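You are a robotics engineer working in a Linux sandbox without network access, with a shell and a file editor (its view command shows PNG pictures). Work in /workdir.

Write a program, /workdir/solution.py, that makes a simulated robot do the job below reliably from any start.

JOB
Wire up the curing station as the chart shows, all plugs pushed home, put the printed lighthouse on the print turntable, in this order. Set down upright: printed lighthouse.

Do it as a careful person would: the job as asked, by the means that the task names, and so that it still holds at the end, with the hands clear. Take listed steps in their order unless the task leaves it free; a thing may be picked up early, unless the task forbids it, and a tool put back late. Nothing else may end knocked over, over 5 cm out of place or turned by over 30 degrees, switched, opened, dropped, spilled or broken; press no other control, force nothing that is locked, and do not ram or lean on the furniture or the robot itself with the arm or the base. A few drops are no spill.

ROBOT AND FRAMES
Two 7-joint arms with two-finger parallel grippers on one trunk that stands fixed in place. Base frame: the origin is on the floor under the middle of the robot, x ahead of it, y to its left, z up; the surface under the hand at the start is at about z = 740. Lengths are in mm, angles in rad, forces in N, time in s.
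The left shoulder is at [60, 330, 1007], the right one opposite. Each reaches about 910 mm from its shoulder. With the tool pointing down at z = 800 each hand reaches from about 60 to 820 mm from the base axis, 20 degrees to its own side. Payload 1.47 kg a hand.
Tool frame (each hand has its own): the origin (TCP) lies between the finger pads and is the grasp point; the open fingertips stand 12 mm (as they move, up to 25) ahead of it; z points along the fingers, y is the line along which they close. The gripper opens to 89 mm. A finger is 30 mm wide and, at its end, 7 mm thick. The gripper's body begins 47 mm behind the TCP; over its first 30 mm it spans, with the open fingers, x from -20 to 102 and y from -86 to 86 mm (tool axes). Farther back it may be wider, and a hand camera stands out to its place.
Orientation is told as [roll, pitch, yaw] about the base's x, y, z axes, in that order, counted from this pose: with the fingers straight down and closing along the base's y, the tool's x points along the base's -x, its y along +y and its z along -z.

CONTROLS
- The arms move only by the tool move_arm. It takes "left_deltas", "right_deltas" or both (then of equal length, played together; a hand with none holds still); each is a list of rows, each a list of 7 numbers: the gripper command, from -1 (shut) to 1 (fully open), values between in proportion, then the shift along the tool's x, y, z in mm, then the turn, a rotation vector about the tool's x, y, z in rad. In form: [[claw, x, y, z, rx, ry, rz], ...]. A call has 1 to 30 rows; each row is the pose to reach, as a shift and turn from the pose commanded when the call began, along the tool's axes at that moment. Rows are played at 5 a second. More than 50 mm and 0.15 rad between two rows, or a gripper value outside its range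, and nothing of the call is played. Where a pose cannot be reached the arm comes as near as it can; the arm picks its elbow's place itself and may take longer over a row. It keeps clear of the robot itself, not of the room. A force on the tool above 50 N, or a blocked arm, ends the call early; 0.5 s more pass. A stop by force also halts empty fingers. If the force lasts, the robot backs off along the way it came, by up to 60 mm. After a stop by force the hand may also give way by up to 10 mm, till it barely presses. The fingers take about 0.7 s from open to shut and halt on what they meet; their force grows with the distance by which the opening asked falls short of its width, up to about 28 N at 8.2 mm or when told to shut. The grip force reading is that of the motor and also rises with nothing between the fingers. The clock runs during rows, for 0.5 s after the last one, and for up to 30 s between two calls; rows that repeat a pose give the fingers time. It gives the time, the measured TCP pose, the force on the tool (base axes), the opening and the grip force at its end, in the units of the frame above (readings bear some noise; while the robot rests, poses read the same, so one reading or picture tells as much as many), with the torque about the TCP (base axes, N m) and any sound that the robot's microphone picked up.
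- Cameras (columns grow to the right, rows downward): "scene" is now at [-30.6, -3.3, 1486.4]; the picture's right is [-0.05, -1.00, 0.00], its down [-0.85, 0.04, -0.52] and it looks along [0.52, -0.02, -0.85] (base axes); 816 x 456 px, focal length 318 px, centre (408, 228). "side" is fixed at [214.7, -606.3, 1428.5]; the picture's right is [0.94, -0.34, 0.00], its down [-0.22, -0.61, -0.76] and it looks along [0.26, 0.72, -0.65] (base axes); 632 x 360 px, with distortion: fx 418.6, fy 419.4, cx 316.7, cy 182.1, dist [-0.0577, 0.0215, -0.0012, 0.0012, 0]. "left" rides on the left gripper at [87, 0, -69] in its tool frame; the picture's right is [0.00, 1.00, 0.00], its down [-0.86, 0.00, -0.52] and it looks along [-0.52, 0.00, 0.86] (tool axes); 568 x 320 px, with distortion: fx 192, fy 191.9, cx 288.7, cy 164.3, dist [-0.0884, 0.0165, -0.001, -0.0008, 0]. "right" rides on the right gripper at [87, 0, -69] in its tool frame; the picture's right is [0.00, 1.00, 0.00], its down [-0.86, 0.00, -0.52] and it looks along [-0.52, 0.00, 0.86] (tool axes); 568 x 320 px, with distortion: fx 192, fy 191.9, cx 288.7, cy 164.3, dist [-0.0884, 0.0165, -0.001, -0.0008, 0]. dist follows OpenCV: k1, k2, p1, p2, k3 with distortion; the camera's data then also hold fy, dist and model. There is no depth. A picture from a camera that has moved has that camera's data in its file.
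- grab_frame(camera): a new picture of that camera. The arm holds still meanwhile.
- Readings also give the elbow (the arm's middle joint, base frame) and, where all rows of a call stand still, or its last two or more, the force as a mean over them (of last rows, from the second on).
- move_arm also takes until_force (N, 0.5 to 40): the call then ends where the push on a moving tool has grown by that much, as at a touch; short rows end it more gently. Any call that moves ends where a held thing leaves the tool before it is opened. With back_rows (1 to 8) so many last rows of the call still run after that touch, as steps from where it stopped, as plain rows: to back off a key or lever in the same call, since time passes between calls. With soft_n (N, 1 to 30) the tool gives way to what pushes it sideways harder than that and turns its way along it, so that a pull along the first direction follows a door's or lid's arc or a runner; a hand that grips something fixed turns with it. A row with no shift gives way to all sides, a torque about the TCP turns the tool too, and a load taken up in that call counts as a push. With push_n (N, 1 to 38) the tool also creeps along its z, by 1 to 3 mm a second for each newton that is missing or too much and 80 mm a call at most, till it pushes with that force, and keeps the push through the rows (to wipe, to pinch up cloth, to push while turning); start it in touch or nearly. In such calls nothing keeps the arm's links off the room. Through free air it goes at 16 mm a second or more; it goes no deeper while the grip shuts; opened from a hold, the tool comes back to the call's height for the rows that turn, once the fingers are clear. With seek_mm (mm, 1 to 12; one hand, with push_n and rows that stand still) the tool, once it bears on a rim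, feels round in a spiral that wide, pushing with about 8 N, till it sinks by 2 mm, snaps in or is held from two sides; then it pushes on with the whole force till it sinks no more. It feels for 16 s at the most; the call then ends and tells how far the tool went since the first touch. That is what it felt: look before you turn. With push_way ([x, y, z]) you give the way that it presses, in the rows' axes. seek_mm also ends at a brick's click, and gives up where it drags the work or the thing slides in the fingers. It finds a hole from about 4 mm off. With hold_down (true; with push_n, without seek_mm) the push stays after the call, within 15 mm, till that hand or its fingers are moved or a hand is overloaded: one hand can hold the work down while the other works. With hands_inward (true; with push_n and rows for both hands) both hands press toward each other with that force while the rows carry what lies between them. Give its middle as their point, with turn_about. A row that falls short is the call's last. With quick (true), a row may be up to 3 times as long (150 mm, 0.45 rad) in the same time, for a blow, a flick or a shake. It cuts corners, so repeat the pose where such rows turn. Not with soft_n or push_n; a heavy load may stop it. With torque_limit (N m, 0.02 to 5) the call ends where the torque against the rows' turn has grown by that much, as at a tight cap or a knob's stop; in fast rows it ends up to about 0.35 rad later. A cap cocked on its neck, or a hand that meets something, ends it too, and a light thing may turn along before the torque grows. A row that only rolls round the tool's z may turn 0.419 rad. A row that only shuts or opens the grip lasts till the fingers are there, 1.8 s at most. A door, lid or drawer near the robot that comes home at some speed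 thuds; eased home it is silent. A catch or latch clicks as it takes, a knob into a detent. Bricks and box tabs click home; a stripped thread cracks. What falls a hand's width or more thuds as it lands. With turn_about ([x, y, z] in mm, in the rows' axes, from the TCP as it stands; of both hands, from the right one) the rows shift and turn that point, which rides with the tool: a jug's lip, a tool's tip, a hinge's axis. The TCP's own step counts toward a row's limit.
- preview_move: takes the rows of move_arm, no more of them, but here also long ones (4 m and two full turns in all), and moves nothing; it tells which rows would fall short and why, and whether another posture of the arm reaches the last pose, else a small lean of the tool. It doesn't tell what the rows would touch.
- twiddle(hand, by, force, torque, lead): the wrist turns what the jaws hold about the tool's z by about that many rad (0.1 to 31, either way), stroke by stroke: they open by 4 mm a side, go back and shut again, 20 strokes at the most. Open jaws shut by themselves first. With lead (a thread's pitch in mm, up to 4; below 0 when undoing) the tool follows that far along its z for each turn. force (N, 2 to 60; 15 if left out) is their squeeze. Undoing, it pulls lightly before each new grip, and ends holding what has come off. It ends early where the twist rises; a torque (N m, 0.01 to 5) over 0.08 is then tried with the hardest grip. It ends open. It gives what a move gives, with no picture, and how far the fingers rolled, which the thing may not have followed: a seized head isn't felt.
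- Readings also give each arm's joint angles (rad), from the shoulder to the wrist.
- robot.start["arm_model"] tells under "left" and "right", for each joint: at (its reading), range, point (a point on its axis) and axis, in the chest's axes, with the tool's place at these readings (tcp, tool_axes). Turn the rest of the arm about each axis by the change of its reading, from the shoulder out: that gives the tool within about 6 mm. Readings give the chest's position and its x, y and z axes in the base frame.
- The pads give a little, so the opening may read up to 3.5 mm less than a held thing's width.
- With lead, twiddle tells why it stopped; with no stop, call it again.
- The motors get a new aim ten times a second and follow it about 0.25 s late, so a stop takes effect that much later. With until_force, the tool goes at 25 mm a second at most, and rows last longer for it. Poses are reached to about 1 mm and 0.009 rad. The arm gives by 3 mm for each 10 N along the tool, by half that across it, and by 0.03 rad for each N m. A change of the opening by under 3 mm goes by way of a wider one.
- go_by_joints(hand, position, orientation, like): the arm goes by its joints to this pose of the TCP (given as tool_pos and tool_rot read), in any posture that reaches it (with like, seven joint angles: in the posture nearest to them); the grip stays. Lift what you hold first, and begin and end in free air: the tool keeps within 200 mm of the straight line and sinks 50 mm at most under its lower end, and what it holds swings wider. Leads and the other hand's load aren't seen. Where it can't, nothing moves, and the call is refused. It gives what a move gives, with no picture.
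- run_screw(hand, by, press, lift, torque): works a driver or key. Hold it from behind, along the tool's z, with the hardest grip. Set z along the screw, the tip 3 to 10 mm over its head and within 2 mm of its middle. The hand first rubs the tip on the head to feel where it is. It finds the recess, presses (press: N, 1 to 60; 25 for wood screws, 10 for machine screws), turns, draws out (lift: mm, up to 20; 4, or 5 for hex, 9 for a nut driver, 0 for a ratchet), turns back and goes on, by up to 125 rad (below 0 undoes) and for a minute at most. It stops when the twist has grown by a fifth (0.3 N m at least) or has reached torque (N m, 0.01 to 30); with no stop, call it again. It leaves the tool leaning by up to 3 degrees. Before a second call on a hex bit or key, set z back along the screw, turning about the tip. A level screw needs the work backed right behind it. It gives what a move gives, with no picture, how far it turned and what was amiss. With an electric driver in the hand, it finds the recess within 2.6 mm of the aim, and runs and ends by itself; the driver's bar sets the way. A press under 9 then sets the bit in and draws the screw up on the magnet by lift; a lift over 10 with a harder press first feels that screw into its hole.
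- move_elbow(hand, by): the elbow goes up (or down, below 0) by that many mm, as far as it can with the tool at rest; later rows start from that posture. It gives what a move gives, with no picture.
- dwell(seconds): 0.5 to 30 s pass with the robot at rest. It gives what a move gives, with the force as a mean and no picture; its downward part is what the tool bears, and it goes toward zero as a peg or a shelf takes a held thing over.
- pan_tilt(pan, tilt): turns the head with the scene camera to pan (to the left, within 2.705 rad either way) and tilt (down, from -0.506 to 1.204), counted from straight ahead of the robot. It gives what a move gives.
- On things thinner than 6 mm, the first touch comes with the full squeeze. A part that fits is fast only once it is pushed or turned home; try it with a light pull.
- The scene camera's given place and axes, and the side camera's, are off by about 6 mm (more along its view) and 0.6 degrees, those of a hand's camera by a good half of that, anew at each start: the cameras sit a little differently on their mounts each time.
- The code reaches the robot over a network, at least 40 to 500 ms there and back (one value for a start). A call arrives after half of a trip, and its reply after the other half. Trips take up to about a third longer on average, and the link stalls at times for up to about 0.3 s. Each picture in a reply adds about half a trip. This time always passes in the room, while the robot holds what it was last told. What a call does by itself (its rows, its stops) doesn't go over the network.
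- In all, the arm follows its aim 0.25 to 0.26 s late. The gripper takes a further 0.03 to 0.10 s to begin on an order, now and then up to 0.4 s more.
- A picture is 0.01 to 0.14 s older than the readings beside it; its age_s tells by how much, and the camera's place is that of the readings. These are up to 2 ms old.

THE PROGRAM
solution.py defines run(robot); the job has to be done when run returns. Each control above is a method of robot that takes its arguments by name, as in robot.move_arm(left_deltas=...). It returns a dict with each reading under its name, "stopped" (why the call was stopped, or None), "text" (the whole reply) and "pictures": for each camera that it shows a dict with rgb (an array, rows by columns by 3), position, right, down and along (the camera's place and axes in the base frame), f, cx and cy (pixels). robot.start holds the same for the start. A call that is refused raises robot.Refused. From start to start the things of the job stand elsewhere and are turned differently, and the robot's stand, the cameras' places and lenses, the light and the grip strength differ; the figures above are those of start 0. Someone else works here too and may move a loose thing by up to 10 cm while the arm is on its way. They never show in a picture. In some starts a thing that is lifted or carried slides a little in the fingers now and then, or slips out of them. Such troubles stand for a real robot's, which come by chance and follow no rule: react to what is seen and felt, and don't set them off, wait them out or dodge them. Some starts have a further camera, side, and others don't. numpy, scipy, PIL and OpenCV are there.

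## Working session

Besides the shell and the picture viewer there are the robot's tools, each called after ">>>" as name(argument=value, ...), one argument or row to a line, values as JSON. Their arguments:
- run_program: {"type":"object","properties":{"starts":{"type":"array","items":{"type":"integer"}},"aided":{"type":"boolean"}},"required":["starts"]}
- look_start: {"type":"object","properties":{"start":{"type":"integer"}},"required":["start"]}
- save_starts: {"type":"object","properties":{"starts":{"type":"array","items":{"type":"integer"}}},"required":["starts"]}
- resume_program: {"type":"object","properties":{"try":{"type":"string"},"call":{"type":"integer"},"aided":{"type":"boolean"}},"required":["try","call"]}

Start 0 reads:
clock: 0.0
left_tool_pos: [390.8, 248.2, 1093.6]
left_tool_rot: [0.0, -0.002, 0.0]
left_wrist_force: [0.6, 0.0, -1.0]
left_wrist_torque: [0.03, 0.03, 0.02]
left_finger_gap: 88.6
left_grip_force: 0.0
left_joint angles: [1.454, -0.787, -0.773, 2.082, -0.522, 1.667, -2.346]
left_elbow: [73.1, 513.1, 1241.1]
right_tool_pos: [448.4, -114.8, 1047.5]
right_tool_rot: [0.0, 0.0, 0.0]
right_wrist_force: [0.1, 0.2, 0.1]
right_wrist_torque: [-0.03, 0.01, 0.03]
right_finger_gap: 88.9
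right_grip_force: 0.1
right_joint angles: [0.648, -0.122, -0.133, 1.943, -0.017, 1.319, -2.621]
right_elbow: [76.4, -327.4, 1302.8]
chest position: [-0.0, -0.2, 1006.9]
chest axes: [[1.0, 0.0, 0.0], [0.0, 1.0, 0.0], [0.0, 0.0, 1.0]]
head pan, tilt: [-0.045, 1.019]
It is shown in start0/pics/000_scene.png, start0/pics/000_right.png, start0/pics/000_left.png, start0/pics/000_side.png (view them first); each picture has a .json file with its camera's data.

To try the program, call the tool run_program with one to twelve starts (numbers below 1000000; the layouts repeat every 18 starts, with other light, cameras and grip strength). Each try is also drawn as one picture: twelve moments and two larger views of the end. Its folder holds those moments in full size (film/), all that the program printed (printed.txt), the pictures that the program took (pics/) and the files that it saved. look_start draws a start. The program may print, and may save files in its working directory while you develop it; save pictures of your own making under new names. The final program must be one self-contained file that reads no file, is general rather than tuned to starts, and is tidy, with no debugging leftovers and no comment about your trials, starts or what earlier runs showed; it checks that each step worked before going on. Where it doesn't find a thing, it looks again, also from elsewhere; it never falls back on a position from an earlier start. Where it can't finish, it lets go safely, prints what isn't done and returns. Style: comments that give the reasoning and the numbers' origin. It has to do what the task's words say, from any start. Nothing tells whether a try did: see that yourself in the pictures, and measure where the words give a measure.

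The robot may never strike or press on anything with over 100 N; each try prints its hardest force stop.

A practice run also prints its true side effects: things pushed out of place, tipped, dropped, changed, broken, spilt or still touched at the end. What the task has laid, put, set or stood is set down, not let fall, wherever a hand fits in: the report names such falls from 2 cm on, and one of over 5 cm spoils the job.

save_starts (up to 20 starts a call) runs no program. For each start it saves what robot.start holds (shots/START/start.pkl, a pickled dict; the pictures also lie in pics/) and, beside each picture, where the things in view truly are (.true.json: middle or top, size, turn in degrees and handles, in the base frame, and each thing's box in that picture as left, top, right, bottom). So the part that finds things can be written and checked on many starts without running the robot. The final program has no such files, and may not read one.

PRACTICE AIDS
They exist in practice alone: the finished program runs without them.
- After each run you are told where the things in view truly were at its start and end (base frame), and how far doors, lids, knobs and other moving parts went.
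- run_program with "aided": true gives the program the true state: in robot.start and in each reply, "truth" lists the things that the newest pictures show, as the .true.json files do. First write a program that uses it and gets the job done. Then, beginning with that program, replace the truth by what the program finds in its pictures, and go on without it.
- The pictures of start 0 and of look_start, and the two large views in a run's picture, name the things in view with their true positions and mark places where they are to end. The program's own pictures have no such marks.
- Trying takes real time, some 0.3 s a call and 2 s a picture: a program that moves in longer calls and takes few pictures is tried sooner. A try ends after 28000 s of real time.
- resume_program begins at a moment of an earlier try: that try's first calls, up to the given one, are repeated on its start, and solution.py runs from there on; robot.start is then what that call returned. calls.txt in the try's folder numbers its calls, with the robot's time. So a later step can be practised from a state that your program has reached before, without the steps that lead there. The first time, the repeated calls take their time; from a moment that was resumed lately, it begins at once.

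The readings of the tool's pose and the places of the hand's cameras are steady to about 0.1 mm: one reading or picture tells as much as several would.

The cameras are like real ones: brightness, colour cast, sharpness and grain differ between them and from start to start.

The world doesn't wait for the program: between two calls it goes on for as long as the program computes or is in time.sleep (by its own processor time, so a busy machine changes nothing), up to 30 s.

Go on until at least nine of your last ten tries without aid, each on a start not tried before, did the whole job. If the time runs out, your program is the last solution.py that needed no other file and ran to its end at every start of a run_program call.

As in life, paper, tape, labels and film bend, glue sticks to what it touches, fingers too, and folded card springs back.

```bash
cd /workdir; ls -laR . | head -50; cat start0/pics/*.json; nproc; free -g
```

```text
.:
total 16
drwxr-xr-x  4 agent agent 4096 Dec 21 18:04 .
drwxr-xr-x 22 root  root  4096 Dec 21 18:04 ..
drwxr-xr-x  2 agent agent 4096 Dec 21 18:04 pics
drwxr-xr-x  3 agent agent 4096 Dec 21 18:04 start0

./pics:
total 8
drwxr-xr-x 2 agent agent 4096 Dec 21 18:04 .
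drwxr-xr-x 4 agent agent 4096 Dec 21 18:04 ..

./start0:
total 12
drwxr-xr-x 3 agent agent 4096 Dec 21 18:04 .
drwxr-xr-x 4 agent agent 4096 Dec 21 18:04 ..
drwxr-xr-x 2 agent agent 4096 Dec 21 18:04 pics

./start0/pics:
total 1348
drwxr-xr-x 2 agent agent   4096 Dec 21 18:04 .
drwxr-xr-x 3 agent agent   4096 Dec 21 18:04 ..
-rw-r--r-- 1 agent agent    272 Jan  1  1970 000_left.json
-rw-r--r-- 1 agent agent 259332 Jan  1  1970 000_left.png
-rw-r--r-- 1 agent agent    273 Jan  1  1970 000_right.json
-rw-r--r-- 1 agent agent 270132 Jan  1  1970 000_right.png
-rw-r--r-- 1 agent agent    194 Jan  1  1970 000_scene.json
-rw-r--r-- 1 agent agent 493343 Jan  1  1970 000_scene.png
-rw-r--r-- 1 agent agent    275 Jan  1  1970 000_side.json
-rw-r--r-- 1 agent agent 325029 Jan  1  1970 000_side.png
{"position": [303.9, 248.4, 1162.3], "right": [0.0001, 1.0, 0.0007], "down": [0.8552, -0.0005, 0.5183], "along": [0.5183, 0.0007, -0.8552], "f": 192.0, "cx": 288.7, "cy": 164.3, "fy": 191.9, "dist": [-0.0884, 0.0165, -0.001, -0.0008, 0], "model": "radial", "age_s": 0.015}{"position": [362.3, -115.5, 1116.1], "right": [0.0008, 1.0, 0.0004], "down": [0.8559, -0.0008, 0.5171], "along": [0.5171, -0.0001, -0.8559], "f": 192.0, "cx": 288.7, "cy": 164.3, "fy": 191.9, "dist": [-0.0884, 0.0165, -0.001, -0.0008, 0], "model": "radial", "age_s": 0.02}{"position": [-30.6, -3.3, 1486.4], "right": [-0.0456, -0.999, 0.0], "down": [-0.8508, 0.0388, -0.524], "along": [0.5235, -0.0239, -0.8517], "f": 318.3, "cx": 408.0, "cy": 228.0, "age_s": 0.024}{"position": [214.7, -606.3, 1428.5], "right": [0.9413, -0.3376, 0.0], "down": [-0.2182, -0.6084, -0.763], "along": [0.2576, 0.7182, -0.6464], "f": 418.6, "cx": 316.7, "cy": 182.1, "fy": 419.4, "dist": [-0.0577, 0.0215, -0.0012, 0.0012, 0], "model": "radial", "age_s":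 0.022}2
               total        used        free      shared  buff/cache   available
Mem:               3           0           3           0           0           3
Swap:              0           0           0
```

View /workdir/start0/pics/000_scene.png

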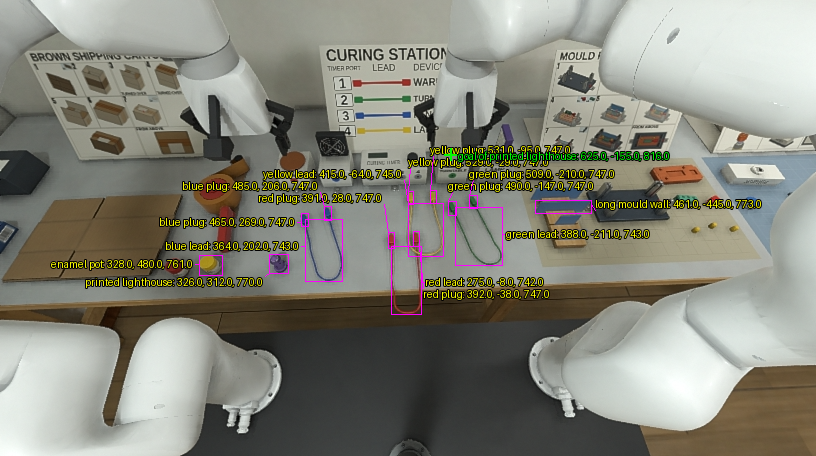

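View /workdir/start0/pics/000_right.png

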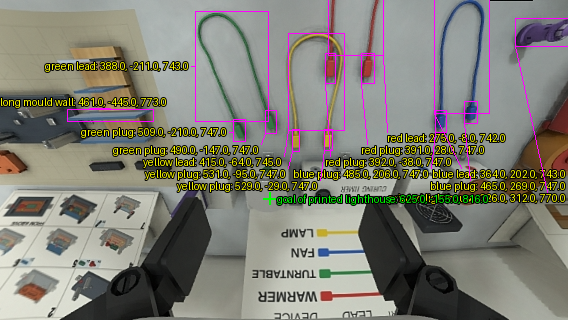

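View /workdir/start0/pics/000_left.png

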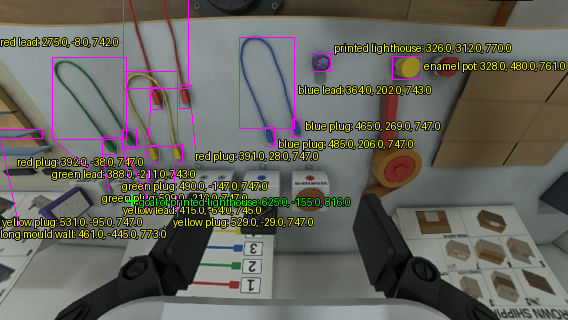

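View /workdir/start0/pics/000_side.png

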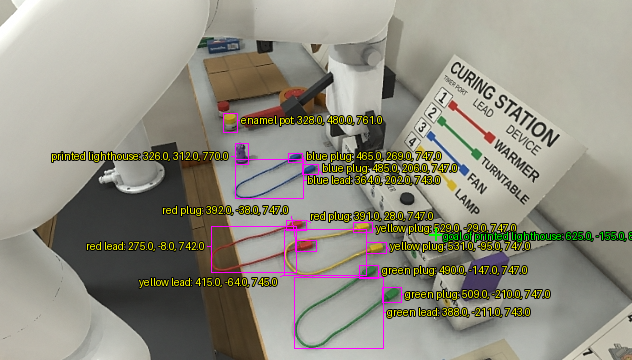

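>>> save_starts(
  starts=[0,1,2,3,4,5,6,7,8,9,10,11,12,13,14,15,16,17],
)

```text
shots/0: start.pkl, pics/000_scene.true.json, pics/000_right.true.json, pics/000_left.true.json, pics/000_side.true.json
shots/1: start.pkl, pics/000_scene.true.json, pics/000_right.true.json, pics/000_left.true.json, pics/000_side.true.json
shots/2: start.pkl, pics/000_scene.true.json, pics/000_right.true.json, pics/000_left.true.json, pics/000_side.true.json
shots/3: start.pkl, pics/000_scene.true.json, pics/000_right.true.json, pics/000_left.true.json, pics/000_side.true.json
shots/4: start.pkl, pics/000_scene.true.json, pics/000_right.true.json, pics/000_left.true.json, pics/000_side.true.json
shots/5: start.pkl, pics/000_scene.true.json, pics/000_right.true.json, pics/000_left.true.json, pics/000_side.true.json
shots/6: start.pkl, pics/000_scene.true.json, pics/000_right.true.json, pics/000_left.true.json, pics/000_side.true.json
shots/7: start.pkl, pics/000_scene.true.json, pics/000_right.true.json, pics/000_left.true.json, pics/000_side.true.json
shots/8: start.pkl, pics/000_scene.true.json, pics/000_right.true.json, pics/000_left.true.json, pics/000_side.true.json
shots/9: start.pkl, pics/000_scene.true.json, pics/000_right.true.json, pics/000_left.true.json, pics/000_side.true.json
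shots/10: start.pkl, pics/000_scene.true.json, pics/000_right.true.json, pics/000_left.true.json, pics/000_side.true.json
shots/11: start.pkl, pics/000_scene.true.json, pics/000_right.true.json, pics/000_left.true.json, pics/000_side.true.json
shots/12: start.pkl, pics/000_scene.true.json, pics/000_right.true.json, pics/000_left.true.json, pics/000_side.true.json
shots/13: start.pkl, pics/000_scene.true.json, pics/000_right.true.json, pics/000_left.true.json, pics/000_side.true.json
shots/14: start.pkl, pics/000_scene.true.json, pics/000_right.true.json, pics/000_left.true.json, pics/000_side.true.json
shots/15: start.pkl, pics/000_scene.true.json, pics/000_right.true.json, pics/000_left.true.json, pics/000_side.true.json
shots/16: start.pkl, pics/000_scene.true.json, pics/000_right.true.json, pics/000_left.true.json, pics/000_side.true.json
shots/17: start.pkl, pics/000_scene.true.json, pics/000_right.true.json, pics/000_left.true.json, pics/000_side.true.json
```

```bash
cd /workdir; ls shots/0 shots/0/pics; cat shots/0/pics/000_scene.true.json; python3 -c "
import pickle
s=pickle.load(open('shots/0/start.pkl','rb'))
for k,v in s.items():
    if k!='pictures': print(k, repr(v))
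for k,v in s['pictures'].items(): print(k, {a:(b if a!='rgb' else b.shape) for a,b in v.items()})
"; python3 -c "
import cv2,scipy,numpy,PIL,sys;print(cv2.__version__,scipy.__version__,numpy.__version__,PIL.__version__,sys.version)"; pip list 2>/dev/null; fc-list | head -30
```

```text
shots/0:
pics
start.pkl

shots/0/pics:
000_left.json
000_left.png
000_left.true.json
000_right.json
000_right.png
000_right.true.json
000_scene.json
000_scene.png
000_scene.true.json
000_side.json
000_side.png
000_side.true.json
{"time_s": 0.0, "things": [{"name": "red lead", "centre": [275.0, -8.0, 742.0], "corners": [[203.0, 15.0, 739.0], [201.0, -31.0, 739.0], [370.0, -39.0, 747.0], [369.0, 27.0, 747.0]], "top_z": 747.0, "box": [391, 246, 421, 314]}, {"name": "red plug", "centre": [391.0, 28.0, 747.0], "size": [14.0, 14.0, 48.0], "yaw": -89.0, "tilt": 90, "foot_top_z": [740.0, 754.0], "box": [388, 232, 394, 248]}, {"name": "red plug", "centre": [392.0, -38.0, 747.0], "size": [14.0, 14.0, 48.0], "yaw": -89.0, "tilt": 90, "foot_top_z": [740.0, 754.0], "box": [413, 231, 419, 246]}, {"name": "green lead", "centre": [388.0, -211.0, 743.0], "corners": [[316.0, -209.0, 742.0], [325.0, -256.0, 742.0], [488.0, -216.0, 747.0], [469.0, -153.0, 747.0]], "top_z": 747.0, "box": [455, 207, 502, 265]}, {"name": "green plug", "centre": [490.0, -147.0, 747.0], "size": [14.0, 14.0, 48.0], "yaw": -74.0, "tilt": 90, "foot_top_z": [740.0, 754.0], "box": [448, 201, 456, 215]}, {"name": "green plug", "centre": [509.0, -210.0, 747.0], "size": [14.0, 14.0, 48.0], "yaw": -74.0, "tilt": 90, "foot_top_z": [740.0, 754.0], "box": [469, 195, 477, 208]}, {"name": "blue lead", "centre": [364.0, 202.0, 743.0], "corners": [[287.0, 199.0, 742.0], [296.0, 163.0, 742.0], [464.0, 200.0, 747.0], [444.0, 262.0, 747.0]], "top_z":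 747.0, "box": [305, 219, 342, 281]}, {"name": "blue plug", "centre": [465.0, 269.0, 747.0], "size": [14.0, 14.0, 48.0], "yaw": -72.0, "tilt": 90, "foot_top_z": [740.0, 754.0], "box": [301, 213, 308, 226]}, {"name": "blue plug", "centre": [485.0, 206.0, 747.0], "size": [14.0, 14.0, 48.0], "yaw": -72.0, "tilt": 90, "foot_top_z": [740.0, 754.0], "box": [324, 206, 331, 220]}, {"name": "yellow lead", "centre": [415.0, -64.0, 745.0], "corners": [[353.0, -33.0, 750.0], [355.0, -97.0, 743.0], [509.0, -96.0, 747.0], [507.0, -30.0, 747.0]], "top_z": 750.0, "box": [408, 203, 443, 256]}, {"name": "yellow plug", "centre": [529.0, -29.0, 747.0], "size": [14.0, 14.0, 48.0], "yaw": -89.0, "tilt": 90, "foot_top_z": [740.0, 754.0], "box": [408, 191, 413, 204]}, {"name": "yellow plug", "centre": [531.0, -95.0, 747.0], "size": [14.0, 14.0, 48.0], "yaw": -89.0, "tilt": 90, "foot_top_z": [740.0, 754.0], "box": [430, 190, 436, 203]}, {"name": "printed lighthouse", "centre": [326.0, 312.0, 770.0], "size": [32.0, 32.0, 60.0], "yaw": -150.0, "tilt": 0, "foot_top_z": [740.0, 800.0], "box": [269, 254, 288, 273]}, {"name": "print turntable", "top": [625.0, -155.0, 816.0], "size": [64.0, 64.0], "yaw": -90.0}, {"name": "enamel pot", "centre": [328.0, 480.0, 761.0], "size": [36.0, 36.0, 42.0], "yaw": -90.0, "tilt": 0, "foot_top_z": [740.0, 782.0], "box": [199, 255, 222, 275]}, {"name": "long mould wall", "centre": [461.0, -445.0, 773.0], "size": [136.0, 4.0, 51.0], "yaw": -90.0, "tilt": 0, "foot_top_z": [748.0, 799.0], "box": [535, 200, 591, 213]}]}stopped None
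text 'clock: 0.0\nleft_tool_pos: [390.8, 248.2, 1093.6]\nleft_tool_rot: [0.0, -0.002, 0.0]\nleft_wrist_force: [0.6, 0.0, -1.0]\nleft_wrist_torque: [0.03, 0.03, 0.02]\nleft_finger_gap: 88.6\nleft_grip_force: 0.0\nleft_joint angles: [1.454, -0.787, -0.773, 2.082, -0.522, 1.667, -2.346]\nleft_elbow: [73.1, 513.1, 1241.1]\nright_tool_pos: [448.4, -114.8, 1047.5]\nright_tool_rot: [0.0, 0.0, 0.0]\nright_wrist_force: [0.1, 0.2, 0.1]\nright_wrist_torque: [-0.03, 0.01, 0.03]\nright_finger_gap: 88.9\nright_grip_force: 0.1\nright_joint angles: [0.648, -0.122, -0.133, 1.943, -0.017, 1.319, -2.621]\nright_elbow: [76.4, -327.4, 1302.8]\nchest position: [-0.0, -0.2, 1006.9]\nchest axes: [[1.0, 0.0, 0.0], [0.0, 1.0, 0.0], [0.0, 0.0, 1.0]]\nhead pan, tilt: [-0.045, 1.019]'
clock 0.0
left_tool_pos [390.8, 248.2, 1093.6]
left_tool_rot [0.0, -0.002, 0.0]
left_wrist_force [0.6, 0.0, -1.0]
left_wrist_torque [0.03, 0.03, 0.02]
left_finger_gap 88.6
left_grip_force 0.0
left_joint angles [1.454, -0.787, -0.773, 2.082, -0.522, 1.667, -2.346]
left_elbow [73.1, 513.1, 1241.1]
right_tool_pos [448.4, -114.8, 1047.5]
right_tool_rot [0.0, 0.0, 0.0]
right_wrist_force [0.1, 0.2, 0.1]
right_wrist_torque [-0.03, 0.01, 0.03]
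right_finger_gap 88.9
right_grip_force 0.1
right_joint angles [0.648, -0.122, -0.133, 1.943, -0.017, 1.319, -2.621]
right_elbow [76.4, -327.4, 1302.8]
chest position [-0.0, -0.2, 1006.9]
chest axes [[1.0, 0.0, 0.0], [0.0, 1.0, 0.0], [0.0, 0.0, 1.0]]
head pan, tilt [-0.045, 1.019]
arm_model {'left': {'at': [1.45403, -0.78732, -0.77336, 2.08218, -0.5222, 1.66661, -2.34555], 'range': [[-3.05433, 3.05433], [-2.02458, 2.05949], [-3.05433, 3.05433], [-0.05236, 3.15905], [-3.05433, 3.05433], [-1.65806, 3.10669], [-3.05433, 3.05433]], 'point': [[60.0, 330.0, 0.0], [60.0, 330.0, 0.0], [35.8, 536.2, 206.8], [75.3, 514.1, 233.4], [336.9, 302.2, 333.4], [336.9, 302.2, 333.4], [390.3, 248.0, 236.5]], 'axis': [[0.0, 0.0, -1.0], [0.9932, 0.1165, 0.0], [0.0825, -0.7036, -0.7058], [0.6533, 0.573, -0.4949], [-0.6967, 0.7108, -0.0966], [0.7141, 0.7001, 0.0018], [-0.002, -0.0005, 1.0]], 'slides': [False, False, False, False, False, False, False], 'tcp': [390.6, 248.1, 86.7], 'tool_axes': [[-1.0, -0.0008, -0.002], [-0.0008, 1.0, 0.0005], [0.002, 0.0005, -1.0]]}, 'right': {'at': [0.64787, -0.12165, -0.13317, 1.9422, -0.01658, 1.31999, -2.62183], 'range': [[-3.05433, 3.05433], [-2.02458, 2.05949], [-3.05433, 3.05433], [-0.05236, 3.15905], [-3.05433, 3.05433], [-1.65806, 3.10669], [-3.05433, 3.05433]], 'point': [[60.0, -330.0, 0.0], [60.0, -330.0, 0.0], [31.6, -351.5, 290.8], [77.0, -325.9, 297.1], [382.3, -152.6, 287.2], [382.3, -152.6, 287.2], [448.3, -114.9, 190.2]], 'axis': [[0.0, 0.0, 1.0], [-0.6034, 0.7974, 0.0], [-0.0968, -0.0732, 0.9926], [-0.493, 0.8699, 0.0161], [0.8408, 0.4811, -0.2482], [-0.4966, 0.868, 0.0], [0.0, 0.0, -1.0]], 'slides': [False, False, False, False, False, False, False], 'tcp': [448.3, -114.9, 40.4], 'tool_axes': [[-1.0, 0.0, 0.0], [0.0, 1.0, 0.0], [0.0, 0.0, -1.0]]}}
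scene {'position': array([ -30.6,   -3.3, 1486.4]), 'right': array([-0.0456, -0.999 ,  0.    ]), 'down': array([-0.8508,  0.0388, -0.524 ]), 'along': array([ 0.5235, -0.0239, -0.8517]), 'f': 318.3, 'cx': 408.0, 'cy': 228.0, 'age_s': 0.024, 'rgb': (456, 816, 3)}
right {'position': array([ 362.3, -115.5, 1116.1]), 'right': array([8.e-04, 1.e+00, 4.e-04]), 'down': array([ 8.559e-01, -8.000e-04,  5.171e-01]), 'along': array([ 5.171e-01, -1.000e-04, -8.559e-01]), 'f': 192.0, 'cx': 288.7, 'cy': 164.3, 'fy': 191.9, 'dist': array([-0.0884,  0.0165, -0.001 , -0.0008,  0.    ]), 'model': 'radial', 'age_s': 0.02, 'rgb': (320, 568, 3)}
left {'position': array([ 303.9,  248.4, 1162.3]), 'right': array([1.e-04, 1.e+00, 7.e-04]), 'down': array([ 8.552e-01, -5.000e-04,  5.183e-01]), 'along': array([ 5.183e-01,  7.000e-04, -8.552e-01]), 'f': 192.0, 'cx': 288.7, 'cy': 164.3, 'fy': 191.9, 'dist': array([-0.0884,  0.0165, -0.001 , -0.0008,  0.    ]), 'model': 'radial', 'age_s': 0.015, 'rgb': (320, 568, 3)}
side {'position': array([ 214.7, -606.3, 1428.5]), 'right': array([ 0.9413, -0.3376,  0.    ]), 'down': array([-0.2182, -0.6084, -0.763 ]), 'along': array([ 0.2576,  0.7182, -0.6464]), 'f': 418.6, 'cx': 316.7, 'cy': 182.1, 'fy': 419.4, 'dist': array([-0.0577,  0.0215, -0.0012,  0.0012,  0.    ]), 'model': 'radial', 'age_s': 0.022, 'rgb': (360, 632, 3)}
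4.12.0 1.16.1 2.3.5 12.3.0 3.13.15 (main, Aug  5 2026, 12:25:43) [GCC 15.3.0]bash: fc-list: command not found
```

View /workdir/shots/0/pics/000_scene.png

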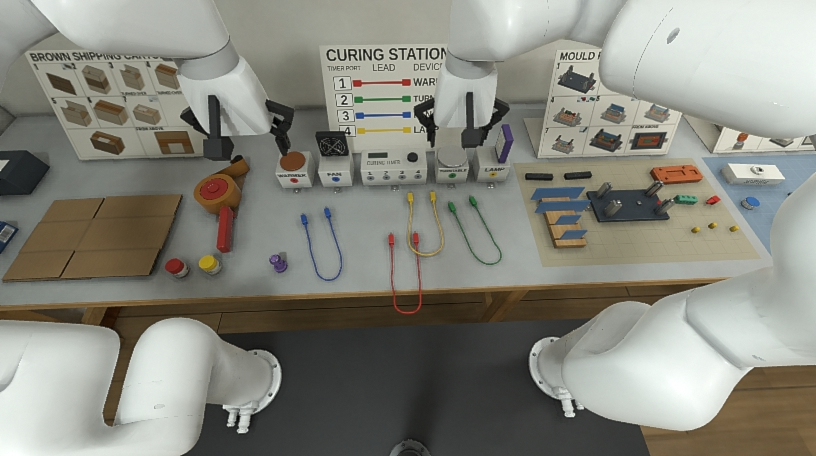

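```bash
cd /workdir; mkdir -p v; cat > mont.py <<'E'
import cv2,numpy as np,sys
def mont(ims,cols):
    h=max(i.shape[0] for i in ims);w=max(i.shape[1] for i in ims)
    rows=(len(ims)+cols-1)//cols
    o=np.zeros((rows*h,cols*w,3),np.uint8)
    for k,i in enumerate(ims): o[k//cols*h:k//cols*h+i.shape[0],k%cols*w:k%cols*w+i.shape[1]]=i
    return o
E
python3 -c "
from mont import *
for g in range(3):
  ims=[]
  for s in range(g*6,g*6+6):
    im=cv2.imread(f'shots/{s}/pics/000_scene.png'); cv2.putText(im,str(s),(10,30),0,1,(0,0,255),2); ims.append(im)
  cv2.imwrite(f'v/m{g}.png',mont(ims,2))
im=cv2.imread('shots/0/pics/000_scene.png')[30:330,250:550]
cv2.imwrite('v/z.png',cv2.resize(im,None,fx=4,fy=4,interpolation=cv2.INTER_CUBIC))
"
```

```text
(no output)
```

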